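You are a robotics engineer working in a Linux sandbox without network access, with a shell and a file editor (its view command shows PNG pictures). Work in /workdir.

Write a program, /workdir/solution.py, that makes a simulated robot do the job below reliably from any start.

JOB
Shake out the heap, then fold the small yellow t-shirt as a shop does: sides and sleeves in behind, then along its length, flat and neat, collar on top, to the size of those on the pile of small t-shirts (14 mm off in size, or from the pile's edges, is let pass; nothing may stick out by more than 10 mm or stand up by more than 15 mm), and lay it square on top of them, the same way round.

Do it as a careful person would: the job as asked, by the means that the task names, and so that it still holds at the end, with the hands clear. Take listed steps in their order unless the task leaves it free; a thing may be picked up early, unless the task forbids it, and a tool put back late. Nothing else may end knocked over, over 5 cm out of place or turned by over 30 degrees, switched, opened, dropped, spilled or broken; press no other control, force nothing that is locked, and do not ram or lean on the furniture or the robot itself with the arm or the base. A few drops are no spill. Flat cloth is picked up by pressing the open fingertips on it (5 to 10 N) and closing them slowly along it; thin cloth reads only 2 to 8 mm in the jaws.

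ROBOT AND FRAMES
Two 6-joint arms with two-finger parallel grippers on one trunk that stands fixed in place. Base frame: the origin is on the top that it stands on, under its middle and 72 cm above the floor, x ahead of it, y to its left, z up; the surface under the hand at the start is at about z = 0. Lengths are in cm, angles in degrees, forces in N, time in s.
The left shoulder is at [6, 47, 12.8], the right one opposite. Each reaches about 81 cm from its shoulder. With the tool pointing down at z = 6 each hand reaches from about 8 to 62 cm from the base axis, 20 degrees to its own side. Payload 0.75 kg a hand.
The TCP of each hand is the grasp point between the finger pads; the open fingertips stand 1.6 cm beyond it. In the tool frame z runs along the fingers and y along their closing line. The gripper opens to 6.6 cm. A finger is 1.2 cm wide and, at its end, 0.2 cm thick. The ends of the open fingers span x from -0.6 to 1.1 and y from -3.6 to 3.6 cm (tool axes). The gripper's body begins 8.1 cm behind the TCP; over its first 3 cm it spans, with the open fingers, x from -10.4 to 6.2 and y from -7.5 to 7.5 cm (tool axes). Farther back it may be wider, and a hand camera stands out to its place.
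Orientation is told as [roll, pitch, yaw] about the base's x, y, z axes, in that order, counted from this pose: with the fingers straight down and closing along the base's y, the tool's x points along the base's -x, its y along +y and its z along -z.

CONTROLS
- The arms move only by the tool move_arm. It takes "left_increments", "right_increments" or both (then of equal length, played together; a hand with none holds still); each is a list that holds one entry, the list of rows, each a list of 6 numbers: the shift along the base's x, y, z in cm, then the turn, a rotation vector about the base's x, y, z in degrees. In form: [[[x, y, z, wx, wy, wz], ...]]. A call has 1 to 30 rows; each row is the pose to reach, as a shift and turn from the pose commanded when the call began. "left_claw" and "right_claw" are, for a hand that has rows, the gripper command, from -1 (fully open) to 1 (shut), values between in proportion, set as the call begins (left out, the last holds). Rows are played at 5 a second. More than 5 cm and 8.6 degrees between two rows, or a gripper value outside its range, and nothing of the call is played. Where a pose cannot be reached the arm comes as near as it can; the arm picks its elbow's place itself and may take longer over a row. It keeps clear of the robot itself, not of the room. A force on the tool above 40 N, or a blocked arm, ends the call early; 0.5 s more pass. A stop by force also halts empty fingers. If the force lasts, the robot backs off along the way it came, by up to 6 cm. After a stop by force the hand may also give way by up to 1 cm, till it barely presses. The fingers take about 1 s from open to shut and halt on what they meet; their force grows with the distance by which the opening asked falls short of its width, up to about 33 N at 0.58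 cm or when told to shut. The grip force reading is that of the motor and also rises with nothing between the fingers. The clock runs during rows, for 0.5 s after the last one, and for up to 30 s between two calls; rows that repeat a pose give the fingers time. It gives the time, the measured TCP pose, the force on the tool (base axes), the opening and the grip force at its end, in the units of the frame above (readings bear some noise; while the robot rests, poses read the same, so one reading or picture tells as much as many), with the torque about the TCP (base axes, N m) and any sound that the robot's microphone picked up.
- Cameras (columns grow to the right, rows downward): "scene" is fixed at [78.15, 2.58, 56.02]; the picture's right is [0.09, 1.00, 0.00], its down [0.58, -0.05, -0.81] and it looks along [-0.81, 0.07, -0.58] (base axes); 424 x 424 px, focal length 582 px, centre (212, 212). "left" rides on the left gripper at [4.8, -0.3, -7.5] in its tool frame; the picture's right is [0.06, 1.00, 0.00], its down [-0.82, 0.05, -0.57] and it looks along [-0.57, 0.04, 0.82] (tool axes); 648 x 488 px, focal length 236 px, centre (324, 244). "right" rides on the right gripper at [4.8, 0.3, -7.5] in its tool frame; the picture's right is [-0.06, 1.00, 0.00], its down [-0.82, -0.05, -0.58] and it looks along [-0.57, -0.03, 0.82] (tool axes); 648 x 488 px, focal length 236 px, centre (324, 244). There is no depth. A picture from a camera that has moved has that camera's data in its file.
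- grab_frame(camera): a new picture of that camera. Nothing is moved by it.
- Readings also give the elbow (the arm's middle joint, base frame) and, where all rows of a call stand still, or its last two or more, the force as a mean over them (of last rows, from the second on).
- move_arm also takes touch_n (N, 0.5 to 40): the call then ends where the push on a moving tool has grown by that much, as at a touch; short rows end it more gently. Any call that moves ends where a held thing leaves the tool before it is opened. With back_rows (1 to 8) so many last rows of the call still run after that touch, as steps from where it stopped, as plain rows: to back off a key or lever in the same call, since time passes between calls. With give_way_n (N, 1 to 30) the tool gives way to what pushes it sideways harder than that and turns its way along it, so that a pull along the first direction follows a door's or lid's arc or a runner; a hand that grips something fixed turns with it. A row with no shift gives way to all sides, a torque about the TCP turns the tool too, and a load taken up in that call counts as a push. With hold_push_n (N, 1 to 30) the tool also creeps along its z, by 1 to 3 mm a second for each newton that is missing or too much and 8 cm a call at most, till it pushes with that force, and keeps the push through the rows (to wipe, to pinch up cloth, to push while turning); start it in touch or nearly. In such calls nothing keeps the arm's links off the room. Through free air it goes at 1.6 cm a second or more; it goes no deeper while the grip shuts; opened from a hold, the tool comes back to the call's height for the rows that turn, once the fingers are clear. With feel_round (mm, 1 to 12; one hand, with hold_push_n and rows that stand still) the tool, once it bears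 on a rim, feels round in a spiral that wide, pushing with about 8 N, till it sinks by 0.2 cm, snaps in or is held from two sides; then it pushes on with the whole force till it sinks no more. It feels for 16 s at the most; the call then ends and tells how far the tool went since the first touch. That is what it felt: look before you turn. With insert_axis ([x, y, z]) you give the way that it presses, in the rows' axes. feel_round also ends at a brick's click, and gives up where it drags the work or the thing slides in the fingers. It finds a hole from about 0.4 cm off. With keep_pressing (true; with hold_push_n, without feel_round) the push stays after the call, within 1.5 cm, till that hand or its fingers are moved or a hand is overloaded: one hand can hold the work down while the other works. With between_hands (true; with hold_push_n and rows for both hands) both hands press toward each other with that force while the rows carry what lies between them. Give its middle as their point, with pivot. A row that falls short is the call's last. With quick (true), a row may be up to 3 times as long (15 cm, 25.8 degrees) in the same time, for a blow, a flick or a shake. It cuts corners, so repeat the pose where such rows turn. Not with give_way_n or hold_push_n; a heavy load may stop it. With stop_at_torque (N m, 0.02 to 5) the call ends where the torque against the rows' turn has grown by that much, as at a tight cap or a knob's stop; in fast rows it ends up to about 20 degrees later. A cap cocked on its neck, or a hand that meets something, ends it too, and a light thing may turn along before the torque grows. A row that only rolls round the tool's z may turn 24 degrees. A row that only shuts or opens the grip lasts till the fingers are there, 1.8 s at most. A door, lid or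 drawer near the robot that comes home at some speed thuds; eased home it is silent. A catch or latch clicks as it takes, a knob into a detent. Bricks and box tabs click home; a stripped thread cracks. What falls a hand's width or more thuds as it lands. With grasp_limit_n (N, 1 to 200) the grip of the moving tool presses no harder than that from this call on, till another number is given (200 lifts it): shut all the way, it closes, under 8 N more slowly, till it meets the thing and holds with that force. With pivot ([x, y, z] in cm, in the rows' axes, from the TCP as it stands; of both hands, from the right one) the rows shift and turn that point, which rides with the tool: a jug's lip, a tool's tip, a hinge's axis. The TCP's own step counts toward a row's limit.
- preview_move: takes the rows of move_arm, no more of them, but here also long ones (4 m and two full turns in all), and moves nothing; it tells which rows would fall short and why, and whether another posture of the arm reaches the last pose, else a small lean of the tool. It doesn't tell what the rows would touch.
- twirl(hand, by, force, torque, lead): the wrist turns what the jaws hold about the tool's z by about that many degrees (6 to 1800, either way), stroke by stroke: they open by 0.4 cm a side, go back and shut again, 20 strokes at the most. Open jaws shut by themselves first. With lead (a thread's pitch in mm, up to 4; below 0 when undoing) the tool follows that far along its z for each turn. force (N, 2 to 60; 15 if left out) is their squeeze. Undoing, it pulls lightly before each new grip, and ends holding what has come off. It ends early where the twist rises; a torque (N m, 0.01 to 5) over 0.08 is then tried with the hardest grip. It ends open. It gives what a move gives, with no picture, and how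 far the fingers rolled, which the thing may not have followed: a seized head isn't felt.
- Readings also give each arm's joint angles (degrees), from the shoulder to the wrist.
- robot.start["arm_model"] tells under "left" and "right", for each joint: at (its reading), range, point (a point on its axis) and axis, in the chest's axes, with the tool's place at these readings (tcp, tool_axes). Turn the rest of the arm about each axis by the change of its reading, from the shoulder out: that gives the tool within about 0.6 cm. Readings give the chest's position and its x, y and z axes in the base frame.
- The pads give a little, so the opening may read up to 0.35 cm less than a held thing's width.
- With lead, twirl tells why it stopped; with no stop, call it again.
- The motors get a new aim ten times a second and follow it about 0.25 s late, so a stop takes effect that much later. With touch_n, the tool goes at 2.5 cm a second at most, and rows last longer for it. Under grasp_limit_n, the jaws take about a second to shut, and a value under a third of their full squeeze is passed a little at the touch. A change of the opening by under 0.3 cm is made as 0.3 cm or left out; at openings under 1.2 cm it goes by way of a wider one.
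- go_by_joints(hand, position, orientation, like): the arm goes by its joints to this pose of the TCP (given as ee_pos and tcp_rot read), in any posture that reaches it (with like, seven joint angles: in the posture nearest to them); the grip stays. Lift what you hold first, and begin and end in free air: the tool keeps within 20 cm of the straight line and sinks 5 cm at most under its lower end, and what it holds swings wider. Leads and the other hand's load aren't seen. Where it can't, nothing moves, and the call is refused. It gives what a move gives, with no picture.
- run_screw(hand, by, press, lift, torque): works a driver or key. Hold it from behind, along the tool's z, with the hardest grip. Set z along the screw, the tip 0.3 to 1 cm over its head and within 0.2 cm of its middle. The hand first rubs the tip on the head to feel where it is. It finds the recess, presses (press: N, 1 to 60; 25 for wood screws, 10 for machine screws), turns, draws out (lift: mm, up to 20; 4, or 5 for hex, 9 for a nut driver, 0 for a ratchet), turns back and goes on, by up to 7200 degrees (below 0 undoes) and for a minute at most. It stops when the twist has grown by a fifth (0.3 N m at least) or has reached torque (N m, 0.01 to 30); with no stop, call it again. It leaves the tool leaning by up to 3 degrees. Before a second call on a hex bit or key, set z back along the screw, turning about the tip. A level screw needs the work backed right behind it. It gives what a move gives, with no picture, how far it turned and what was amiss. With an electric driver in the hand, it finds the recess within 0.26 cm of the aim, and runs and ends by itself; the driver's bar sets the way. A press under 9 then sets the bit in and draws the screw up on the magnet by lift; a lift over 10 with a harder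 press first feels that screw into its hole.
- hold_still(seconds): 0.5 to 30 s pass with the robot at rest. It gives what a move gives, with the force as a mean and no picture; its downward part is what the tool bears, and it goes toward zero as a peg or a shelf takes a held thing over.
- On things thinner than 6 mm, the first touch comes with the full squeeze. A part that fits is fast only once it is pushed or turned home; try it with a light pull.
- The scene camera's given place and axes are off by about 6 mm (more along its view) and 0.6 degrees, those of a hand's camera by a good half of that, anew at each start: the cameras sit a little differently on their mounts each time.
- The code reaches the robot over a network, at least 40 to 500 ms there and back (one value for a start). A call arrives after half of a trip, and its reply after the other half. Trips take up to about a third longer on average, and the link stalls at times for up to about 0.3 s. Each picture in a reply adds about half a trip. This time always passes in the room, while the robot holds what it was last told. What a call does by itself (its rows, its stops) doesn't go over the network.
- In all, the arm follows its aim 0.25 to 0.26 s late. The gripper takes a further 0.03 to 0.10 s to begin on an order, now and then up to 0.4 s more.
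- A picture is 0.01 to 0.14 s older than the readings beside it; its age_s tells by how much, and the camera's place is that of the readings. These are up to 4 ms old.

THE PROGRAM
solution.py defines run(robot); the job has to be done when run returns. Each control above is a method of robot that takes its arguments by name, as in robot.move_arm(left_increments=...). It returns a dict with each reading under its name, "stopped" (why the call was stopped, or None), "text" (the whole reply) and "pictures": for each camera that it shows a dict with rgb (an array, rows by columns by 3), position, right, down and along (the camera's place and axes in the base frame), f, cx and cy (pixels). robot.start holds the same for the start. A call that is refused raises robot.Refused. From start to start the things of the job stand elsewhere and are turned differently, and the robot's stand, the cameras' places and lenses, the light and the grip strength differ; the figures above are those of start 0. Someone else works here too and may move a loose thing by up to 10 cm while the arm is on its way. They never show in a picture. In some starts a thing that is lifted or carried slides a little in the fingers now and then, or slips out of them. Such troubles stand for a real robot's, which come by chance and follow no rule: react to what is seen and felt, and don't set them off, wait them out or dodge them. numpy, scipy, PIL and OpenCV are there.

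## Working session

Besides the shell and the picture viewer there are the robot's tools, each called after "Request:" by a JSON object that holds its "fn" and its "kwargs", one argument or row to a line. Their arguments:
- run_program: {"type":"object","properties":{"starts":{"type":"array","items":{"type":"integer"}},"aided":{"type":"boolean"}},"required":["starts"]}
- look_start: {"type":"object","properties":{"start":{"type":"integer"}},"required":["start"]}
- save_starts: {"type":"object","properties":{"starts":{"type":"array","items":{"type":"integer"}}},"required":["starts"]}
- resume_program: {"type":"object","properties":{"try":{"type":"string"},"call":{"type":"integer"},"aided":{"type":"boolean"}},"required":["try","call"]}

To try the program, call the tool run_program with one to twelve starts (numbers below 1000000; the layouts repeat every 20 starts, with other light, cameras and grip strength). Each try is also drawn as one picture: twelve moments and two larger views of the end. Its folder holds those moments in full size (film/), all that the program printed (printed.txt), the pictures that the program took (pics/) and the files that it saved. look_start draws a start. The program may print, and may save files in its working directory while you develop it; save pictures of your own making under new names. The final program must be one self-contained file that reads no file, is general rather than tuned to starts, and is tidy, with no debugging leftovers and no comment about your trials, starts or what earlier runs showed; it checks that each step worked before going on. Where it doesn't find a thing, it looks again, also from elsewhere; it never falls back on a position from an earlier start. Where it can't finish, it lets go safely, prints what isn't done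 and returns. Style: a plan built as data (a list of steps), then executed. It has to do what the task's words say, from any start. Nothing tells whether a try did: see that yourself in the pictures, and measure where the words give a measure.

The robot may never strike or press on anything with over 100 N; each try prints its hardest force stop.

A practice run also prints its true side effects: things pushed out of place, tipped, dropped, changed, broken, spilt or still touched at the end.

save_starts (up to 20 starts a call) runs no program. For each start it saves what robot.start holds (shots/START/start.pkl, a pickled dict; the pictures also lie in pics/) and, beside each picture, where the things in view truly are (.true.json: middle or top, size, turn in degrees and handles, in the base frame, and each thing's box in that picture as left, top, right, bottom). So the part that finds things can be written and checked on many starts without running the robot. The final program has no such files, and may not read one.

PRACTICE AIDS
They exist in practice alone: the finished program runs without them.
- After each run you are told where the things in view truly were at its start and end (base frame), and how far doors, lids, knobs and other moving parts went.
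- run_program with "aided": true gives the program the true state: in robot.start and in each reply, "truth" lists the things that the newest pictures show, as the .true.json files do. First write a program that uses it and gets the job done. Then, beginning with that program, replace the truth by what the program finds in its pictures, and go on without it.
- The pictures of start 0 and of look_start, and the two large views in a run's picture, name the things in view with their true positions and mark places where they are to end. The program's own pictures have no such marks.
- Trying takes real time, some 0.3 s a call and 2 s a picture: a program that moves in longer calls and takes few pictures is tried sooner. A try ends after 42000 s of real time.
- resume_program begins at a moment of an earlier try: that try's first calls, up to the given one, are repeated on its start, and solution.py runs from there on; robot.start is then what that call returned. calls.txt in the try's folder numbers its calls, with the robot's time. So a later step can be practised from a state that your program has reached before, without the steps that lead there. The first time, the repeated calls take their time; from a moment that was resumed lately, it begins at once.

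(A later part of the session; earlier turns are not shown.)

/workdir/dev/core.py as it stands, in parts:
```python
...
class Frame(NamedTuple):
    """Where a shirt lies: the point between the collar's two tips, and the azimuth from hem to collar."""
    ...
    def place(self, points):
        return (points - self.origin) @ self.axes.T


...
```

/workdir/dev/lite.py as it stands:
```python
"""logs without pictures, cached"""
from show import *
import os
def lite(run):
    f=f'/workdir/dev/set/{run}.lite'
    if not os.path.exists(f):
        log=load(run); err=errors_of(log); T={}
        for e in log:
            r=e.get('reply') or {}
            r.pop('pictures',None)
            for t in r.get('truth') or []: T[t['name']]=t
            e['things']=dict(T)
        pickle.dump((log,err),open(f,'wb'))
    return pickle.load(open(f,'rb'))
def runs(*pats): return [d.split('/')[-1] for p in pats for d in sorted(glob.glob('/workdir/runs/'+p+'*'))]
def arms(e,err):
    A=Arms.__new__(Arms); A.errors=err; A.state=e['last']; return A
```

Request:
{"fn": "run_program", "kwargs": {
  "starts": [80,83,84,85,89,91,92,93,94,95,96,99],
  "aided": true
}}

```text
start 80: the program ran to its end; ended at 227 s after 139 calls; force stops 0; side effects: none; picture: runs/014_start80/film.png
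truly, at the start (base frame, cm): small yellow t-shirt middle [35.6, 7.1, 2.1], its own corners (two of the hem, then the upper outer ends) [[42.1, -0.5, 0.2], [41.7, 4.7, 2.2], [45.3, 14.6, 0.3], [25.8, 5.3, 0.1]], the middle of its top edge [40.3, 14.9, 0.8], 26% lying open; folded white t-shirt middle [29.0, -26.8, 3.0], turned -112.0 degrees; folded pink t-shirt middle [29.2, -27.2, 1.0], turned -113.0 degrees; glass cloth middle [74.2, 21.5, 16.1], its own corners [[80.5, 31.3, 5.9], [66.7, 13.7, 5.7], [67.9, 12.6, 6.0], [82.0, 29.5, 6.0]], 13% lying open; lowest towel arm middle [76.5, 24.4, 26.0], turned to 42.0 degrees (shut 0.0, open 122.0)
truly, at the end (base frame, cm): small yellow t-shirt middle [27.9, -26.0, 5.5], its own corners (two of the hem, then the upper outer ends) [[34.5, -24.3, 4.5], [30.2, -32.0, 5.3], [32.5, -29.6, 4.6], [32.1, -27.9, 4.4]], the middle of its top edge [36.5, -30.3, 4.3], 31% lying open; folded white t-shirt middle [28.5, -26.3, 3.0], turned -115.0 degrees; folded pink t-shirt middle [28.9, -26.5, 1.0], turned -115.0 degrees
truly, parts that move: lowest towel arm turns from 0 (shut) to 122 (open) degrees: 42 at the start, 42 to 42 on the way, 42 at the end; top towel arm turns from 0 (shut) to 122 (open) degrees: 12 at the start, 12 to 12 on the way, 12 at the end
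Not done: the folded shirt is 18 mm off in size

start 83: the program ran to its end; ended at 218 s after 146 calls; force stops 0; side effects: none; picture: runs/014_start83/film.png
truly, at the start (base frame, cm): small yellow t-shirt middle [35.6, 7.0, 2.1], its own corners (two of the hem, then the upper outer ends) [[40.4, -1.7, 0.2], [41.1, 3.5, 2.2], [46.6, 12.5, 0.3], [25.6, 7.3, 0.1]], the middle of its top edge [41.7, 13.8, 0.8], 27% lying open; folded white t-shirt middle [28.0, -32.2, 3.0], turned -97.0 degrees; folded pink t-shirt middle [28.3, -32.5, 1.0], turned -99.0 degrees; top towel arm middle [71.7, 31.3, 35.0], turned to 12.0 degrees (shut 0.0, open 122.0); glass cloth middle [74.2, 21.5, 16.1], its own corners [[80.5, 31.3, 5.9], [66.7, 13.7, 5.7], [67.9, 12.6, 6.0], [82.0, 29.5, 6.0]], 13% lying open; lowest towel arm middle [76.5, 24.4, 26.0], turned to 42.0 degrees (shut 0.0, open 122.0)
truly, at the end (base frame, cm): small yellow t-shirt middle [27.8, -30.7, 5.6], its own corners (two of the hem, then the upper outer ends) [[33.9, -28.9, 5.0], [32.5, -34.8, 4.6], [33.1, -31.6, 4.1], [32.5, -30.6, 4.9]], the middle of its top edge [36.9, -31.6, 4.6], 30% lying open; folded white t-shirt middle [28.0, -31.5, 3.0], turned -102.0 degrees
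truly, parts that move: top towel arm turns from 0 (shut) to 122 (open) degrees: 12 at the start, 12 to 12 on the way, 12 at the end; lowest towel arm turns from 0 (shut) to 122 (open) degrees: 42 at the start, 42 to 42 on the way, 42 at the end; second towel arm turns from 0 (shut) to 122 (open) degrees: 77 at the start, 77 to 77 on the way, 77 at the end
Not done: the folded shirt is 18 mm off in size and is 17 mm off the pile's edge and sticks out by 14 mm

start 84: the program ran to its end; ended at 235 s after 146 calls; force stops 0; side effects: none; picture: runs/014_start84/film.png
truly, at the start (base frame, cm): small yellow t-shirt middle [40.7, 2.1, 2.1], its own corners (two of the hem, then the upper outer ends) [[49.9, -1.6, 0.2], [47.2, 2.8, 2.2], [45.9, 13.3, 0.3], [32.8, -3.9, 0.1]], the middle of its top edge [41.2, 11.3, 0.8], 26% lying open; folded white t-shirt middle [27.2, -47.7, 3.0], turned -84.0 degrees; folded pink t-shirt middle [27.5, -47.9, 1.0], turned -85.0 degrees
truly, at the end (base frame, cm): small yellow t-shirt middle [28.0, -46.7, 5.7], its own corners (two of the hem, then the upper outer ends) [[31.5, -37.1, 5.4], [32.1, -54.3, 4.6], [32.6, -47.6, 4.3], [31.8, -46.4, 4.9]], the middle of its top edge [35.7, -44.3, 4.5], 29% lying open
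The shirt lies folded on the pile.

start 85: the program ran to its end; ended at 209 s after 134 calls; force stops 0; side effects: none; picture: runs/014_start85/film.png
truly, at the start (base frame, cm): small yellow t-shirt middle [35.2, 7.4, 2.1], its own corners (two of the hem, then the upper outer ends) [[25.3, 8.2, 0.2], [29.2, 4.8, 2.2], [33.6, -4.8, 0.3], [41.0, 15.5, 0.1]], the middle of its top edge [37.4, -1.5, 0.8], 26% lying open; folded white t-shirt middle [28.9, -29.0, 3.0], turned -58.0 degrees; folded pink t-shirt middle [29.3, -29.1, 1.0], turned -59.0 degrees; glass cloth middle [74.2, 21.5, 16.1], its own corners [[80.5, 31.3, 5.9], [66.7, 13.7, 5.7], [67.9, 12.6, 6.0], [82.0, 29.5, 6.0]], 13% lying open; lowest towel arm middle [76.5, 24.4, 26.0], turned to 42.0 degrees (shut 0.0, open 122.0)
truly, at the end (base frame, cm): small yellow t-shirt middle [29.1, -27.5, 5.4], its own corners (two of the hem, then the upper outer ends) [[32.6, -19.6, 4.6], [35.3, -27.0, 4.7], [32.7, -22.5, 4.4], [33.7, -26.8, 6.1]], the middle of its top edge [36.5, -22.8, 4.5], 30% lying open; folded white t-shirt middle [30.2, -27.2, 3.0], turned -62.0 degrees; folded pink t-shirt middle [30.5, -27.0, 1.0], turned -65.0 degrees; top towel arm middle [71.7, 31.3, 35.0], turned to 12.0 degrees (shut 0.0, open 122.0)
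truly, parts that move: lowest towel arm turns from 0 (shut) to 122 (open) degrees: 42 at the start, 42 to 42 on the way, 42 at the end; top towel arm turns from 0 (shut) to 122 (open) degrees: 12 at the start, 12 to 12 on the way, 12 at the end
The shirt lies folded on the pile.

start 89: the program ran to its end; ended at 183 s after 127 calls; force stops 0; side effects: none; picture: runs/014_start89/film.png
truly, at the start (base frame, cm): small yellow t-shirt middle [35.2, 7.3, 2.1], its own corners (two of the hem, then the upper outer ends) [[25.3, 6.5, 0.2], [29.7, 3.8, 2.2], [35.7, -4.9, 0.3], [39.5, 16.3, 0.1]], the middle of its top edge [38.9, -1.0, 0.8], 27% lying open; folded white t-shirt middle [31.1, -24.8, 3.0], turned -127.0 degrees; folded pink t-shirt middle [31.2, -25.2, 1.0], turned -128.0 degrees; glass cloth middle [74.2, 21.5, 16.1], its own corners [[80.5, 31.3, 5.9], [66.7, 13.7, 5.7], [67.9, 12.6, 6.0], [82.0, 29.5, 6.0]], 13% lying open; lowest towel arm middle [76.5, 24.4, 26.0], turned to 42.0 degrees (shut 0.0, open 122.0)
truly, at the end (base frame, cm): small yellow t-shirt middle [30.3, -24.5, 5.5], its own corners (two of the hem, then the upper outer ends) [[37.0, -25.6, 5.1], [33.9, -30.2, 5.8], [32.2, -25.5, 5.1], [34.4, -27.6, 5.1]], the middle of its top edge [37.0, -30.5, 4.5], 29% lying open; folded white t-shirt middle [30.6, -25.2, 3.0], turned -129.0 degrees; folded pink t-shirt middle [31.3, -25.3, 1.0], turned -126.0 degrees
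truly, parts that move: lowest towel arm turns from 0 (shut) to 122 (open) degrees: 42 at the start, 42 to 42 on the way, 42 at the end
The shirt lies folded on the pile.

start 91: the program ran to its end; ended at 215 s after 136 calls; force stops 0; side effects: none; picture: runs/014_start91/film.png
truly, at the start (base frame, cm): small yellow t-shirt middle [35.3, 7.4, 2.1], its own corners (two of the hem, then the upper outer ends) [[25.7, 10.1, 0.2], [28.9, 6.0, 2.2], [31.3, -4.2, 0.3], [42.5, 14.3, 0.1]], the middle of its top edge [35.8, -1.7, 0.8], 27% lying open; folded white t-shirt middle [36.9, -30.6, 3.0], turned -96.0 degrees; folded pink t-shirt middle [37.1, -30.9, 1.0], turned -97.0 degrees
truly, at the end (base frame, cm): small yellow t-shirt middle [36.4, -29.0, 5.5], its own corners (two of the hem, then the upper outer ends) [[44.1, -25.6, 4.8], [41.4, -33.3, 4.4], [43.3, -28.9, 4.2], [39.7, -31.0, 6.2]], the middle of its top edge [45.4, -30.1, 4.6], 29% lying open; folded white t-shirt middle [36.7, -29.5, 3.0], turned -101.0 degrees; folded pink t-shirt middle [37.1, -29.6, 1.0], turned -102.0 degrees
truly, parts that move: lowest towel arm turns from 0 (shut) to 122 (open) degrees: 42 at the start, 42 to 42 on the way, 42 at the end; top towel arm turns from 0 (shut) to 122 (open) degrees: 12 at the start, 12 to 12 on the way, 12 at the end
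Could not fold one side and its sleeve in behind: the cloth is not in the fingers
The shirt lies folded on the pile.

start 92: the program ran to its end; ended at 282 s after 146 calls; force stops 0; side effects: none; picture: runs/014_start92/film.png
truly, at the start (base frame, cm): small yellow t-shirt middle [35.7, 7.5, 2.1], its own corners (two of the hem, then the upper outer ends) [[40.8, 16.0, 0.2], [36.0, 14.0, 2.2], [25.5, 14.3, 0.3], [40.5, -1.2, 0.1]], the middle of its top edge [26.7, 9.4, 0.8], 27% lying open; folded white t-shirt middle [29.1, -32.9, 3.0], turned -71.0 degrees; folded pink t-shirt middle [29.5, -33.1, 1.0], turned -72.0 degrees; glass cloth middle [74.2, 21.5, 16.1], its own corners [[80.5, 31.3, 5.9], [66.7, 13.7, 5.7], [67.9, 12.6, 6.0], [82.0, 29.5, 6.0]], 13% lying open; lowest towel arm middle [76.5, 24.4, 26.0], turned to 42.0 degrees (shut 0.0, open 122.0)
truly, at the end (base frame, cm): small yellow t-shirt middle [30.6, -31.1, 5.4], its own corners (two of the hem, then the upper outer ends) [[34.5, -23.6, 4.8], [37.1, -34.5, 4.8], [35.0, -28.0, 4.7], [36.3, -29.2, 5.4]], the middle of its top edge [40.0, -29.3, 4.1], 32% lying open; folded white t-shirt middle [31.3, -30.9, 3.0], turned -74.0 degrees; folded pink t-shirt middle [31.5, -30.7, 1.0], turned -78.0 degrees
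truly, parts that move: lowest towel arm turns from 0 (shut) to 122 (open) degrees: 42 at the start, 42 to 42 on the way, 42 at the end; top towel arm turns from 0 (shut) to 122 (open) degrees: 12 at the start, 12 to 12 on the way, 12 at the end
Not done: the folded shirt is 20 mm off in size

start 93: the program ran to its end; ended at 275 s after 139 calls; force stops 0; side effects: none; picture: runs/014_start93/film.png
truly, at the start (base frame, cm): small yellow t-shirt middle [35.5, 7.0, 2.1], its own corners (two of the hem, then the upper outer ends) [[38.2, -2.5, 0.2], [40.1, 2.3, 2.2], [47.5, 9.8, 0.3], [25.9, 9.6, 0.1]], the middle of its top edge [43.0, 12.2, 0.8], 27% lying open; top towel arm middle [71.7, 31.3, 35.0], turned to 12.0 degrees (shut 0.0, open 122.0); folded white t-shirt middle [36.2, -42.6, 3.0], turned -97.0 degrees; folded pink t-shirt middle [36.5, -42.9, 1.0], turned -98.0 degrees; glass cloth middle [74.2, 21.5, 16.1], its own corners [[80.5, 31.3, 5.9], [66.7, 13.7, 5.7], [67.9, 12.6, 6.0], [82.0, 29.5, 6.0]], 13% lying open; lowest towel arm middle [76.5, 24.4, 26.0], turned to 42.0 degrees (shut 0.0, open 122.0)
truly, at the end (base frame, cm): small yellow t-shirt middle [35.0, -41.7, 5.5], its own corners (two of the hem, then the upper outer ends) [[41.4, -39.7, 5.4], [38.4, -47.6, 4.8], [38.2, -44.5, 4.1], [40.3, -42.2, 4.4]], the middle of its top edge [43.9, -44.5, 4.3], 30% lying open; top towel arm middle [71.7, 31.3, 35.0], turned to 12.0 degrees (shut 0.0, open 122.0); folded white t-shirt middle [35.5, -41.7, 3.0], turned -104.0 degrees
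truly, parts that move: top towel arm turns from 0 (shut) to 122 (open) degrees: 12 at the start, 12 to 12 on the way, 12 at the end; lowest towel arm turns from 0 (shut) to 122 (open) degrees: 42 at the start, 42 to 42 on the way, 42 at the end
The shirt lies folded on the pile.

start 94: the program ran to its end; ended at 218 s after 139 calls; force stops 0; side effects: none; picture: runs/014_start94/film.png
truly, at the start (base frame, cm): small yellow t-shirt middle [35.6, 7.1, 2.1], its own corners (two of the hem, then the upper outer ends) [[42.0, -0.6, 0.2], [41.7, 4.6, 2.2], [45.5, 14.4, 0.3], [25.8, 5.5, 0.1]], the middle of its top edge [40.4, 14.8, 0.8], 27% lying open; folded white t-shirt middle [36.5, -41.6, 3.0], turned -73.0 degrees; glass cloth middle [74.2, 21.5, 16.1], its own corners [[80.5, 31.3, 5.9], [66.7, 13.7, 5.7], [67.9, 12.6, 6.0], [82.0, 29.5, 6.0]], 13% lying open; folded pink t-shirt middle [36.8, -41.8, 1.0], turned -74.0 degrees; lowest towel arm middle [76.5, 24.4, 26.0], turned to 42.0 degrees (shut 0.0, open 122.0)
truly, at the end (base frame, cm): small yellow t-shirt middle [34.5, -39.9, 5.6], its own corners (two of the hem, then the upper outer ends) [[39.3, -36.6, 5.9], [39.7, -44.6, 4.2], [39.6, -38.9, 5.1], [38.9, -38.0, 4.4]], the middle of its top edge [44.0, -37.1, 4.5], 30% lying open; folded white t-shirt middle [35.8, -40.5, 3.0], turned -79.0 degrees
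truly, parts that move: lowest towel arm turns from 0 (shut) to 122 (open) degrees: 42 at the start, 42 to 42 on the way, 42 at the end; top towel arm turns from 0 (shut) to 122 (open) degrees: 12 at the start, 12 to 12 on the way, 12 at the end
The shirt lies folded on the pile.

start 95: the program ran to its end; ended at 212 s after 139 calls; force stops 0; side effects: none; picture: runs/014_start95/film.png
truly, at the start (base frame, cm): small yellow t-shirt middle [35.7, 7.2, 2.1], its own corners (two of the hem, then the upper outer ends) [[45.2, 4.1, 0.2], [42.2, 8.3, 2.2], [40.0, 18.7, 0.3], [28.3, 0.5, 0.1]], the middle of its top edge [35.6, 16.3, 0.8], 26% lying open; folded white t-shirt middle [29.2, -41.0, 3.0], turned -91.0 degrees; folded pink t-shirt middle [29.5, -41.3, 1.0], turned -92.0 degrees; top towel arm middle [71.7, 31.3, 35.0], turned to 12.0 degrees (shut 0.0, open 122.0)
truly, at the end (base frame, cm): small yellow t-shirt middle [29.0, -39.2, 5.6], its own corners (two of the hem, then the upper outer ends) [[35.0, -37.2, 5.6], [31.5, -45.2, 5.2], [34.2, -42.2, 4.5], [34.6, -40.2, 4.6]], the middle of its top edge [38.5, -40.2, 4.4], 29% lying open; folded white t-shirt middle [29.9, -40.0, 3.0], turned -97.0 degrees; folded pink t-shirt middle [30.6, -39.7, 1.0], turned -98.0 degrees
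truly, parts that move: top towel arm turns from 0 (shut) to 122 (open) degrees: 12 at the start, 12 to 12 on the way, 12 at the end; lowest towel arm turns from 0 (shut) to 122 (open) degrees: 42 at the start, 42 to 42 on the way, 42 at the end; second towel arm turns from 0 (shut) to 122 (open) degrees: 77 at the start, 77 to 77 on the way, 77 at the end
The shirt lies folded on the pile.

start 96: the program ran to its end; ended at 272 s after 152 calls; force stops 0; side effects: none; picture: runs/014_start96/film.png
truly, at the start (base frame, cm): small yellow t-shirt middle [35.6, 7.0, 2.1], its own corners (two of the hem, then the upper outer ends) [[40.6, -1.6, 0.2], [41.2, 3.6, 2.2], [46.5, 12.7, 0.3], [25.6, 7.1, 0.1]], the middle of its top edge [41.6, 13.9, 0.8], 27% lying open; folded white t-shirt middle [33.6, -31.3, 3.0], turned -121.0 degrees; folded pink t-shirt middle [33.7, -31.7, 1.0], turned -123.0 degrees; glass cloth middle [74.2, 21.5, 16.1], its own corners [[80.5, 31.3, 5.9], [66.7, 13.7, 5.7], [67.9, 12.6, 6.0], [82.0, 29.5, 6.0]], 13% lying open; lowest towel arm middle [76.5, 24.4, 26.0], turned to 42.0 degrees (shut 0.0, open 122.0)
truly, at the end (base frame, cm): small yellow t-shirt middle [33.0, -31.0, 5.6], its own corners (two of the hem, then the upper outer ends) [[42.3, -27.1, 4.7], [34.9, -36.7, 5.3], [36.4, -34.2, 4.5], [37.7, -32.3, 4.8]], the middle of its top edge [40.6, -35.9, 4.6], 31% lying open; folded white t-shirt middle [33.7, -31.3, 3.0], turned -123.0 degrees; folded pink t-shirt middle [33.9, -31.4, 1.0], turned -123.0 degrees
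truly, parts that move: lowest towel arm turns from 0 (shut) to 122 (open) degrees: 42 at the start, 42 to 42 on the way, 42 at the end; top towel arm turns from 0 (shut) to 122 (open) degrees: 12 at the start, 12 to 12 on the way, 12 at the end
Could not shake the shirt out and lay it face up: stopped in row 3 (left hand): the held thing left the tool; the commanded pose is now the measured one
Not done: the folded shirt is 19 mm off in size and sticks out by 15 mm

start 99: the program ran to its end; ended at 249 s after 134 calls; force stops 0; side effects: none; picture: runs/014_start99/film.png
truly, at the start (base frame, cm): small yellow t-shirt middle [35.6, 7.6, 2.1], its own corners (two of the hem, then the upper outer ends) [[36.9, 17.4, 0.2], [33.3, 13.7, 2.2], [23.5, 9.8, 0.3], [43.4, 1.4, 0.1]], the middle of its top edge [26.6, 5.8, 0.8], 26% lying open; folded white t-shirt middle [29.1, -35.2, 3.0], turned -74.0 degrees; glass cloth middle [74.2, 21.5, 16.1], its own corners [[80.5, 31.3, 5.9], [66.7, 13.7, 5.7], [67.9, 12.6, 6.0], [82.0, 29.5, 6.0]], 13% lying open; folded pink t-shirt middle [29.5, -35.4, 1.0], turned -75.0 degrees
truly, at the end (base frame, cm): small yellow t-shirt middle [28.9, -33.9, 5.5], its own corners (two of the hem, then the upper outer ends) [[33.8, -29.4, 5.3], [33.2, -34.9, 5.4], [33.6, -33.7, 4.5], [34.7, -30.7, 5.2]], the middle of its top edge [38.0, -32.5, 4.5], 31% lying open; folded white t-shirt middle [30.4, -33.9, 3.0], turned -79.0 degrees; folded pink t-shirt middle [30.8, -33.7, 1.0], turned -81.0 degrees
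truly, parts that move: lowest towel arm turns from 0 (shut) to 122 (open) degrees: 42 at the start, 42 to 42 on the way, 42 at the end; top towel arm turns from 0 (shut) to 122 (open) degrees: 12 at the start, 12 to 12 on the way, 12 at the end
The shirt lies folded on the pile.
```

```bash
cd /workdir; cp -r src dev/src014; for d in runs/014_*; do echo "== $d $(grep -o 'real=[0-9]*' $d/trace.txt | tail -1)"; grep '>>' $d/trace.txt | grep 'variant\|setback\|pinched\|laid\|box\|folded length' | sed 's/np.float64//g' | cut -c6-190; done; cd dev; cat t28.py; (OMP_NUM_THREADS=1 python3 mk.py 014 >/dev/null 2>&1; OMP_NUM_THREADS=1 python3 t28.py 014 5.5 0)
```

```text
== runs/014_start80 real=2764
variant (2, 0.8, {-1: (6.9, 6.2), 1: (7.1, 5.9)})
pinched [0.64, 0.64] {'left': ((-74.26383504554215), 20), 'right': ((-74.26383504554215), -20)} 10.8
laid [([-0.1, 0.2, -0.1], 0.64), ([-0.3, -0.1, 0.9], 0.64)]
folded length 0.1 35.0 15.2
box [[0.5, 1.2], [0.3, 0.8]] [(1.7), (1.2), (1.3), (1.0)] [6.6 7.7] top 7.7 []
box [[0.1, 1.4], [0.9, 0.9]] [(1.8), (1.4), (1.1), (1.0)] [6.7 7.7] top 7.7 ['is 18 mm off in size']
== runs/014_start83 real=2641
variant (2, 0.8, {-1: (7.1, 5.6), 1: (7.3, 5.3)})
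pinched [0.58, 0.58] {'left': ((-73.33158384772307), 20), 'right': ((-73.33158384772307), -20)} 10.1
laid [([-0.0, 0.1, 0.2], 0.58), ([-0.1, 0.1, 0.9], 0.54)]
folded length 0.2 34.5 14.6
box [[1.4, 0.4], [-0.1, 0.2]] [(1.8), (1.4), (1.6), (1.2)] [6.6 7.8] top 7.8 ['is 18 mm off in size', 'sticks out by 16 mm']
box [[1.7, 0.1], [0.4, 0.3]] [(1.8), (1.7), (1.4), (1.2)] [6.7 7.9] top 7.8 ['is 18 mm off in size', "is 17 mm off the pile's edge", 'sticks out by 14 mm']
== runs/014_start84 real=2710
variant (2, 2.0, {-1: (6.9, 6.2), 1: (7.1, 5.9)})
pinched [0.62, 0.7] {'left': ((-75.05928921958068), 20), 'right': ((-75.05928921958068), -20)} 11.5
laid [([-0.0, 0.4, 0.3], 0.62), ([-0.2, 0.1, 0.9], 0.7)]
folded length 2.0 34.6 14.9
box [[0.9, 0.6], [-0.8, 0.7]] [(1.5), (0.9), (0.8), (1.0)] [6.7 7.8] top 7.9 []
box [[0.9, 0.6], [-0.9, 0.8]] [(1.5), (0.9), (0.9), (1.1)] [6.6 7.7] top 7.8 []
== runs/014_start85 real=2476
variant (2, 2.0, {-1: (7.1, 5.6), 1: (7.3, 5.3)})
pinched [0.68, 0.68] {'left': ((-75.80519605849486), 20), 'right': ((-75.80519605849486), -20)} 11.4
laid [([0.2, -0.1, 0.4], 0.68), ([-0.2, -0.4, 0.9], 0.68)]
folded length 0.0 34.5 14.6
box [[0.5, 0.3], [-0.2, 0.6]] [(0.8), (0.6), (0.8), (0.8)] [6.3 7.1] top 7.2 []
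box [[0.9, -0.1], [-0.3, 0.8]] [(0.7), (0.9), (1.2), (0.9)] [6.3 7.1] top 7.3 []
== runs/014_start89 real=2262
variant (7, 0.8, {-1: (6.9, 6.2), 1: (7.1, 5.9)})
pinched [0.78, 0.66] {'left': ((-73.85870683690098), 20), 'right': ((-73.85870683690098), -20)} 10.2
laid [([0.6, 0.7, -0.2], 0.82), ([-0.0, -0.1, 0.9], 0.66)]
folded length 0.1 34.6 15.1
box [[1.1, -0.0], [0.1, 0.3]] [(1.0), (1.1), (1.4), (0.8)] [6.6 7.4] top 7.6 ['sticks out by 14 mm']
box [[0.5, 0.2], [0.6, 0.2]] [(0.8), (0.6), (1.0), (0.7)] [6.7 7.4] top 7.6 []
== runs/014_start91 real=2604
variant (7, 0.8, {-1: (7.1, 5.6), 1: (7.3, 5.3)})
setback fold one  the cloth is not in the fingers
pinched [0.67, 0.67] {'left': ((-73.34484998845386), 20), 'right': ((-73.34484998845386), -20)} 9.9
laid [([-0.1, 0.3, 0.2], 0.67), ([-0.2, -0.1, 1.0], 0.64)]
folded length -0.1 34.7 14.8
box [[0.6, 0.4], [0.1, 0.4]] [(0.9), (0.6), (1.3), (1.1)] [6.6 7.8] top 7.9 ['sticks out by 13 mm']
box [[0.6, 0.2], [0.8, 0.5]] [(1.3), (0.8), (1.2), (1.2)] [6.7 7.9] top 7.9 []
== runs/014_start92 real=3025
variant (7, 2.0, {-1: (6.9, 6.2), 1: (7.1, 5.9)})
pinched [0.65, 0.49] {'left': ((-74.57580090920659), 20), 'right': ((-74.57580090920659), -20)} 12.8
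laid [([-0.2, 0.3, 1.4], 0.65), ([-0.2, -0.2, 0.5], 0.49)]
folded length 0.3 34.5 15.7
box [[0.7, 1.2], [-0.1, 0.2]] [(1.9), (1.2), (1.2), (0.7)] [6.8 7.5] top 7.5 ['is 19 mm off in size']
box [[1.0, 1.0], [0.6, 0.5]] [(2.0), (1.0), (1.1), (1.1)] [6.6 7.7] top 7.8 ['is 20 mm off in size']
== runs/014_start93 real=2983
variant (7, 2.0, {-1: (7.1, 5.6), 1: (7.3, 5.3)})
pinched [0.55, 0.7] {'left': ((-75.48369070667626), 20), 'right': ((-75.48369070667626), -20)} 11.4
laid [([0.1, 0.1, 0.6], 0.55), ([-0.2, -0.2, 1.0], 0.7)]
folded length 0.3 34.6 14.7
box [[0.3, 1.2], [0.6, 0.2]] [(1.5), (1.2), (1.0), (0.6)] [6.8 7.4] top 7.4 []
box [[0.4, 0.9], [0.7, 0.2]] [(1.3), (0.9), (1.0), (0.7)] [6.8 7.5] top 7.4 []
== runs/014_start94 real=2746
variant (12, 0.8, {-1: (6.9, 6.2), 1: (7.1, 5.9)})
pinched [0.64, 0.61] {'left': ((-73.29321276208648), 20), 'right': ((-73.29321276208648), -20)} 11.3
laid [([-0.4, 0.6, 1.5], 0.62), ([-0.3, 0.0, 1.1], 0.48)]
folded length 0.1 35.1 14.8
box [[0.9, -0.4], [0.3, 0.5]] [(0.8), (0.9), (0.9), (0.9)] [7.3 8.2] top 8.0 []
box [[0.8, -0.4], [0.2, 0.6]] [(0.8), (0.8), (0.9), (0.7)] [7.4 8.1] top 7.9 []
== runs/014_start95 real=2750
variant (12, 0.8, {-1: (7.1, 5.6), 1: (7.3, 5.3)})
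pinched [0.6, 0.66] {'left': ((-76.43580337023768), 20), 'right': ((-76.43580337023768), -20)} 10.6
laid [([-0.3, 0.4, 1.4], 0.57), ([-0.1, 0.0, 0.9], 0.63)]
folded length -0.1 34.9 15.3
box [[0.9, -0.8], [0.4, 0.5]] [(0.9), (0.9), (0.7), (1.1)] [6.4 7.4] top 7.8 []
box [[0.7, -1.0], [0.6, 0.6]] [(1.2), (1.0), (0.5), (1.2)] [6.3 7.4] top 7.7 []
== runs/014_start96 real=3112
variant (12, 2.0, {-1: (6.9, 6.2), 1: (7.1, 5.9)})
setback shake the stopped in row 3 (left hand): the held thing left the tool; the commanded pose is now the measured one
pinched [0.69, 0.66] {'left': ((-75.80105685655062), 20), 'right': ((-75.80105685655062), -20)} 13.0
laid [([0.1, -0.1, 0.2], 0.67), ([0.0, -0.4, 0.7], 0.66)]
folded length 0.1 34.6 15.6
box [[0.4, 0.9], [0.5, 0.4]] [(1.3), (0.9), (1.0), (1.4)] [6.5 7.9] top 7.8 []
box [[1.1, 0.8], [0.4, 0.5]] [(1.9), (1.1), (1.5), (1.3)] [6.5 7.8] top 7.8 ['is 19 mm off in size', 'sticks out by 15 mm']
== runs/014_start99 real=2722
variant (12, 2.0, {-1: (7.1, 5.6), 1: (7.3, 5.3)})
pinched [0.8, 0.64] {'left': ((-75.14608545661658), 20), 'right': ((-75.14608545661658), -20)} 12.2
laid [([-0.3, 0.1, 2.1], 0.76), ([-0.1, -0.0, 0.2], 0.64)]
folded length -0.0 34.6 15.3
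box [[1.1, 0.6], [-0.4, 0.8]] [(1.7), (1.1), (1.1), (1.1)] [6.7 7.8] top 7.7 []
box [[0.9, 0.3], [-0.0, 0.9]] [(1.2), (0.9), (1.2), (1.2)] [6.6 7.7] top 7.6 []
"""top view of each final laying in the true pile frame"""
from show import *
ims=[];labs=[]; Z=float(sys.argv[2]); K=int(sys.argv[3])
for name,n,who,E,err,said in groups(sys.argv[1]):
    if 'fold_onto_pile/measure' in who and (len(sys.argv)<5 or name.split('.')[1] in sys.argv[4:]):
        P=pile_of(E[0]); v=view_of(E[min(K,len(E)-1)],err)
        im=crop(v,P.frame,Z,13,15); c=lambda a,d:(int((13-a)*15),int((13+d)*15))
        cv2.rectangle(im,c(8.15,-8.9),c(-8.15,8.9),(255,0,0),1); cv2.rectangle(im,c(9.55,-10.3),c(-9.55,10.3),(0,0,255),1)
        t=E[0]['things']['small yellow t-shirt']
        for k,p in enumerate(t['own_corners']+[t['neck']]):
            a,d=P.frame.place(np.array(p)); cv2.circle(im,c(a,d),4,[(255,0,0),(0,160,0),(0,0,255),(255,0,255),(0,0,0)][k],-1)
        ims.append(im); labs.append(f'{name}#{v.n}')
mont(ims,'/workdir/view/a.jpg',4,390,labs)
```

View /workdir/view/a.jpg

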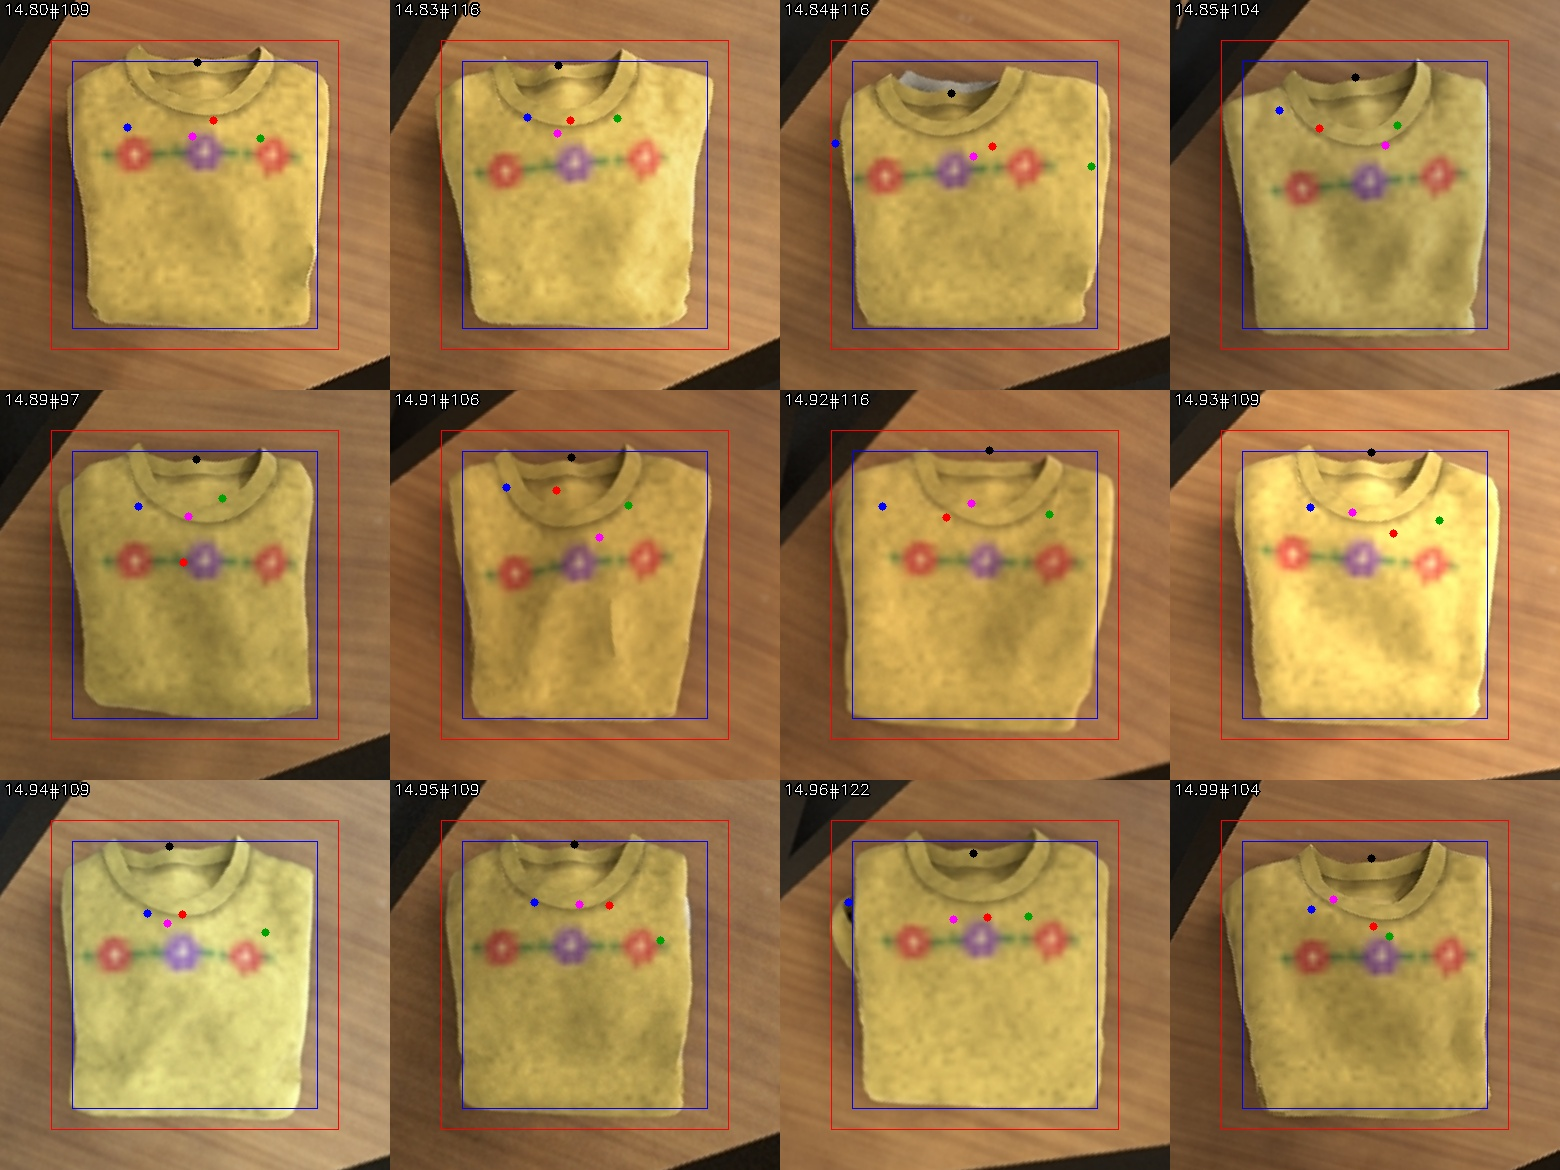

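```bash
cd /workdir/dev; cat > t37.py <<'EOF'
"""true outline corners of the final shirt in the true pile frame"""
from lite import *
for run in runs(*sys.argv[1:]):
    log,err=lite(run); var=[e['text'] for e in log if e['what']=='say' and e['text'].startswith('variant')]
    print(run,var)
    for e in log:
        if e['what']=='say' and e['text'].startswith('edges'): print('    ',e['text'][:150])
        if e['what']=='say' and e['text'].startswith('box'):
            T=e['things']; t=T['small yellow t-shirt']; w=T['folded white t-shirt']; F=Frame(at(w['centre']),w['yaw']+90)
            print('   corners',np.round(F.place(np.array([at(c) for c in t['corners']])),1).tolist(),'centre',np.round(F.place(at(t['centre'])),1),'hem',np.round(F.place(np.array(t['own_corners'])),1).tolist())
print(t); print(w)
EOF
OMP_NUM_THREADS=1 python3 t37.py 014
```

```text
014_start80 ['variant (2, 0.8, {-1: (6.9, 6.2), 1: (7.1, 5.9)})']
     edges [45.9  6.8  0. ] 12 0.99 0.88 [[-7.8, -7.7, -7.6, -7.5, -7.6], [18.4, 20.6, 17.8, 13.1, 13.0]] 2.4
     edges [45.2  8.6  0. ] 16 0.99 0.84 [[-7.7, -7.8, -7.6, -8.0, -8.0], [7.7, 7.6, 7.7, 7.5, 7.8]] 2.8
   corners [[8.9, -7.0], [7.5, 8.4], [-6.7, 8.6], [-8.7, -7.5]] centre [0.1 0.7] hem [[4.5, -4.5], [-4.4, -3.8], [-1.2, -5.0], [0.2, -3.9]]
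   corners [[7.3, 8.4], [-6.7, 8.6], [-8.7, -7.7], [8.5, -7.4]] centre [0.  0.7] hem [[4.3, -4.6], [-4.4, -3.9], [-1.3, -5.0], [0.1, -3.9]]
014_start83 ['variant (2, 0.8, {-1: (7.1, 5.6), 1: (7.3, 5.3)})']
     edges [45.5  7.2  0. ] 13 0.95 0.82 [[-7.6, -7.5, -7.5, -7.0, -6.7], [15.9, 16.7, 16.5, 12.9, 12.7]] 2.4
     edges [44.8  9.   0. ] 17 0.98 0.88 [[-7.6, -7.6, -7.6, -7.3, -7.0], [8.0, 7.7, 7.3, 7.1, 6.9]] 2.9
   corners [[10.5, -6.5], [7.3, 8.3], [-5.9, 8.1], [-8.6, -7.7]] centre [0.7 0.4] hem [[3.8, -5.2], [-2.2, -5.1], [1.0, -5.0], [1.9, -4.1]]
   corners [[7.3, 8.3], [-5.8, 8.2], [-8.6, -7.8], [8.7, -7.4]] centre [0.7 0.4] hem [[3.8, -5.2], [-2.3, -5.1], [1.0, -5.0], [1.8, -4.2]]
014_start84 ['variant (2, 2.0, {-1: (6.9, 6.2), 1: (7.1, 5.9)})']
     edges [45.3  6.8  0. ] 13 0.91 0.61 [[-7.4, -7.6, -7.6, -8.7, -9.6], [16.0, 17.6, 17.7, 13.5, 13.0]] 3.2
     edges [46.2  8.6  0. ] 15 0.91 0.66 [[-7.7, -7.5, -7.7, -8.4, -10.5], [8.0, 7.7, 7.5, 7.6, 8.5]] 3.0
   corners [[8.4, -6.5], [7.5, 9.0], [-6.7, 8.6], [-8.1, -6.6]] centre [0.3 1.3] hem [[9.3, -3.4], [-7.8, -1.9], [-1.1, -3.2], [0.1, -2.5]]
   corners [[7.9, -5.8], [6.9, 9.5], [-7.0, 8.6], [-8.0, -6.7]] centre [0.2 1.5] hem [[9.3, -3.0], [-7.8, -1.8], [-1.2, -3.0], [0.1, -2.3]]
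014_start85 ['variant (2, 2.0, {-1: (7.1, 5.6), 1: (7.3, 5.3)})']
     edges [46.   6.4  0. ] 11 0.93 0.81 [[-7.6, -7.4, -7.1, -6.8, -6.8], [16.0, 17.8, 15.4, 12.7, 12.8]] 2.6
     edges [45.5  8.3  0. ] 14 0.97 0.87 [[-7.7, -7.6, -7.5, -7.3, -7.1], [8.0, 7.7, 7.3, 7.1, 7.2]] 2.5
   corners [[9.7, -6.0], [7.1, 9.1], [-6.8, 9.0], [-7.7, -7.7]] centre [0.3 1.1] hem [[5.7, -5.6], [-2.2, -4.6], [3.1, -4.4], [-1.4, -3.3]]
   corners [[10.0, -5.1], [7.0, 9.3], [-7.0, 8.9], [-7.4, -7.8]] centre [0.3 1.1] hem [[5.6, -5.7], [-2.2, -4.6], [3.0, -4.4], [-1.3, -3.3]]
014_start89 ['variant (7, 0.8, {-1: (6.9, 6.2), 1: (7.1, 5.9)})']
     edges [45.7  7.4  0. ] 14 0.95 0.8 [[-7.6, -7.6, -7.4, -7.4, -7.5], [14.8, 15.6, 15.6, 13.0, 12.9]] 2.3
     edges [45.1  8.5  0. ] 16 0.99 0.88 [[-7.9, -7.8, -7.6, -7.5, -7.8], [7.9, 7.8, 7.6, 7.4, 7.6]] 2.9
   corners [[9.5, -6.4], [6.8, 8.2], [-6.9, 8.1], [-7.2, -7.7]] centre [0.4 0.7] hem [[3.8, -5.2], [-1.8, -5.7], [0.7, -1.5], [0.4, -4.6]]
   corners [[6.8, 8.3], [-7.0, 8.1], [-7.3, -7.7], [7.4, -7.7]] centre [0.4 0.7] hem [[3.7, -5.2], [-1.8, -5.7], [0.8, -1.4], [0.5, -4.5]]
014_start91 ['variant (7, 0.8, {-1: (7.1, 5.6), 1: (7.3, 5.3)})']
     edges [46.   9.7  0. ] 12 0.94 0.7 [[-16.1, -17.2, -16.0, -12.9, -12.8], [14.5, 15.2, 15.2, 13.1, 12.9]] 3.2
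     edges [45.6  7.3  0. ] 13 0.95 0.8 [[-7.8, -7.5, -7.2, -6.9, -6.9], [15.7, 16.2, 16.2, 13.0, 12.9]] 2.9
     edges [44.9  9.3  0. ] 17 0.99 0.83 [[-7.9, -7.6, -7.5, -7.3, -7.3], [7.6, 7.5, 7.5, 7.4, 7.5]] 2.7
   corners [[8.9, -7.0], [6.9, 8.6], [-5.8, 8.4], [-8.2, -7.8]] centre [0.4 0.5] hem [[5.2, -6.5], [-2.9, -5.3], [1.9, -6.3], [-1.0, -3.2]]
   corners [[7.0, 8.5], [-5.8, 8.3], [-8.1, -7.9], [8.8, -7.0]] centre [0.4 0.4] hem [[5.2, -6.5], [-2.8, -5.3], [1.8, -6.4], [-0.9, -3.2]]
014_start92 ['variant (7, 2.0, {-1: (6.9, 6.2), 1: (7.1, 5.9)})']
     edges [46.2  6.6  0. ] 12 0.98 0.84 [[-7.6, -7.6, -7.6, -7.6, -7.7], [18.9, 20.7, 17.8, 13.3, 13.1]] 2.1
     edges [45.6  8.2  0. ] 15 0.98 0.76 [[-8.3, -8.0, -7.8, -7.7, -7.5], [8.2, 8.2, 8.0, 8.2, 8.7]] 2.6
   corners [[8.4, -7.8], [8.1, 7.9], [-6.2, 8.5], [-9.3, -7.9]] centre [0.1 0.5] hem [[6.1, -5.2], [-5.0, -4.7], [1.9, -4.5], [0.2, -5.5]]
   corners [[7.7, -7.0], [7.6, 8.4], [-6.3, 8.8], [-9.4, -7.7]] centre [0.  0.7] hem [[6.1, -5.1], [-5.1, -4.6], [1.8, -4.4], [0.3, -5.3]]
014_start93 ['variant (7, 2.0, {-1: (7.1, 5.6), 1: (7.3, 5.3)})']
     edges [46.2  5.9  0. ] 10 0.97 0.79 [[-7.7, -7.7, -7.4, -7.3, -7.5], [16.2, 17.1, 17.1, 13.4, 13.3]] 2.4
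     edges [45.6  7.6  0. ] 15 0.97 0.8 [[-8.0, -7.8, -7.4, -7.2, -7.2], [8.0, 7.6, 7.5, 7.6, 7.7]] 2.6
   corners [[8.7, -8.1], [6.9, 7.9], [-6.8, 8.4], [-8.7, -7.4]] centre [-0.1  0.4] hem [[3.6, -5.2], [-5.0, -4.3], [-1.9, -3.4], [0.8, -4.8]]
   corners [[6.9, 7.8], [-6.7, 8.4], [-8.8, -7.3], [8.5, -8.2]] centre [-0.1  0.5] hem [[3.4, -5.2], [-5.0, -4.2], [-2.1, -3.3], [0.7, -4.8]]
014_start94 ['variant (12, 0.8, {-1: (6.9, 6.2), 1: (7.1, 5.9)})']
     edges [46.5  7.3  0. ] 13 0.95 0.77 [[-7.7, -7.7, -7.6, -7.5, -7.5], [14.6, 18.1, 18.1, 13.4, 13.3]] 2.6
     edges [46.4  9.3  0. ] 17 0.98 0.84 [[-7.8, -7.7, -7.6, -7.8, -7.8], [7.7, 7.7, 7.5, 7.6, 8.0]] 2.6
   corners [[8.9, -7.4], [8.2, 8.2], [-5.9, 9.0], [-7.7, -7.0]] centre [0.8 1.3] hem [[3.2, -4.1], [-4.7, -2.8], [0.9, -4.0], [1.8, -3.4]]
   corners [[8.9, -7.1], [7.9, 8.6], [-6.0, 8.8], [-7.6, -7.3]] centre [0.8 1.2] hem [[3.2, -4.2], [-4.8, -3.0], [0.8, -4.0], [1.9, -3.5]]
014_start95 ['variant (12, 0.8, {-1: (7.1, 5.6), 1: (7.3, 5.3)})']
     edges [45.8  6.6  0. ] 13 0.97 0.87 [[-7.5, -7.8, -7.2, -7.0, -7.3], [16.8, 18.9, 17.3, 12.9, 12.8]] 3.1
     edges [45.1  8.1  0. ] 14 0.97 0.73 [[-7.8, -8.6, -8.2, -8.3, -8.4], [7.9, 7.7, 7.4, 7.1, 7.1]] 3.0
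   corners [[9.4, -6.9], [8.0, 8.2], [-6.2, 8.5], [-6.4, -8.0]] centre [0.7 0.9] hem [[3.3, -4.8], [-5.0, -2.3], [-1.7, -4.6], [0.4, -4.7]]
   corners [[7.7, 8.5], [-6.3, 8.7], [-6.3, -8.0], [8.9, -7.0]] centre [0.7 1. ] hem [[3.4, -4.7], [-5.0, -2.2], [-1.7, -4.5], [0.4, -4.7]]
014_start96 ['variant (12, 2.0, {-1: (6.9, 6.2), 1: (7.1, 5.9)})']
     edges [45.9  6.8  0. ] 12 0.96 0.83 [[-7.7, -7.4, -7.4, -7.5, -7.5], [15.7, 17.3, 17.3, 13.0, 12.8]] 2.2
     edges [45.5  8.   0. ] 14 0.99 0.81 [[-8.1, -7.8, -7.8, -7.8, -7.6], [7.9, 7.9, 7.8, 8.0, 8.2]] 2.9
   corners [[8.2, -7.5], [7.0, 8.7], [-7.4, 8.6], [-8.8, -7.2]] centre [-0.   0.9] hem [[8.4, -4.8], [-3.6, -3.9], [-0.8, -3.8], [1.4, -3.7]]
   corners [[7.0, 8.6], [-7.2, 8.8], [-8.9, -7.2], [7.8, -7.6]] centre [-0.1  0.8] hem [[8.2, -4.9], [-3.9, -3.9], [-1.0, -3.8], [1.3, -3.9]]
014_start99 ['variant (12, 2.0, {-1: (7.1, 5.6), 1: (7.3, 5.3)})']
     edges [45.2  6.6  0. ] 13 0.96 0.8 [[-7.8, -7.6, -7.2, -7.0, -7.0], [15.8, 16.7, 16.2, 13.0, 13.0]] 3.0
     edges [44.5  8.1  0. ] 15 0.99 0.78 [[-8.0, -8.0, -7.7, -7.4, -7.1], [8.0, 7.9, 7.8, 7.7, 7.8]] 2.8
   corners [[9.5, -6.1], [7.2, 8.2], [-7.7, 8.7], [-8.0, -7.9]] centre [0.3 1.3] hem [[3.6, -4.4], [-1.6, -2.6], [-0.6, -3.3], [2.1, -5.0]]
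   corners [[8.2, -6.1], [6.9, 8.6], [-7.9, 8.8], [-7.7, -8.1]] centre [0.3 1.5] hem [[3.8, -4.2], [-1.5, -2.6], [-0.4, -3.2], [2.3, -4.8]]
{'name': 'small yellow t-shirt', 'centre': [28.9, -33.9, 5.5], 'corners': [[34.8, -24.7, 4.1], [20.6, -28.8, 5.8], [23.3, -43.3, 5.1], [39.8, -39.9, 5.0]], 'top_z': 7.6, 'own_corners': [[33.8, -29.4, 5.3], [33.2, -34.9, 5.4], [33.6, -33.7, 4.5], [34.7, -30.7, 5.2]], 'lies_open': 0.31, 'neck': [38.0, -32.5, 4.5]}
{'name': 'folded white t-shirt', 'centre': [30.4, -33.9, 3.0], 'size': [16.3, 17.8, 2.0], 'yaw': -79.0, 'tilt': 0, 'foot_top_z': [2.0, 4.0]}
```

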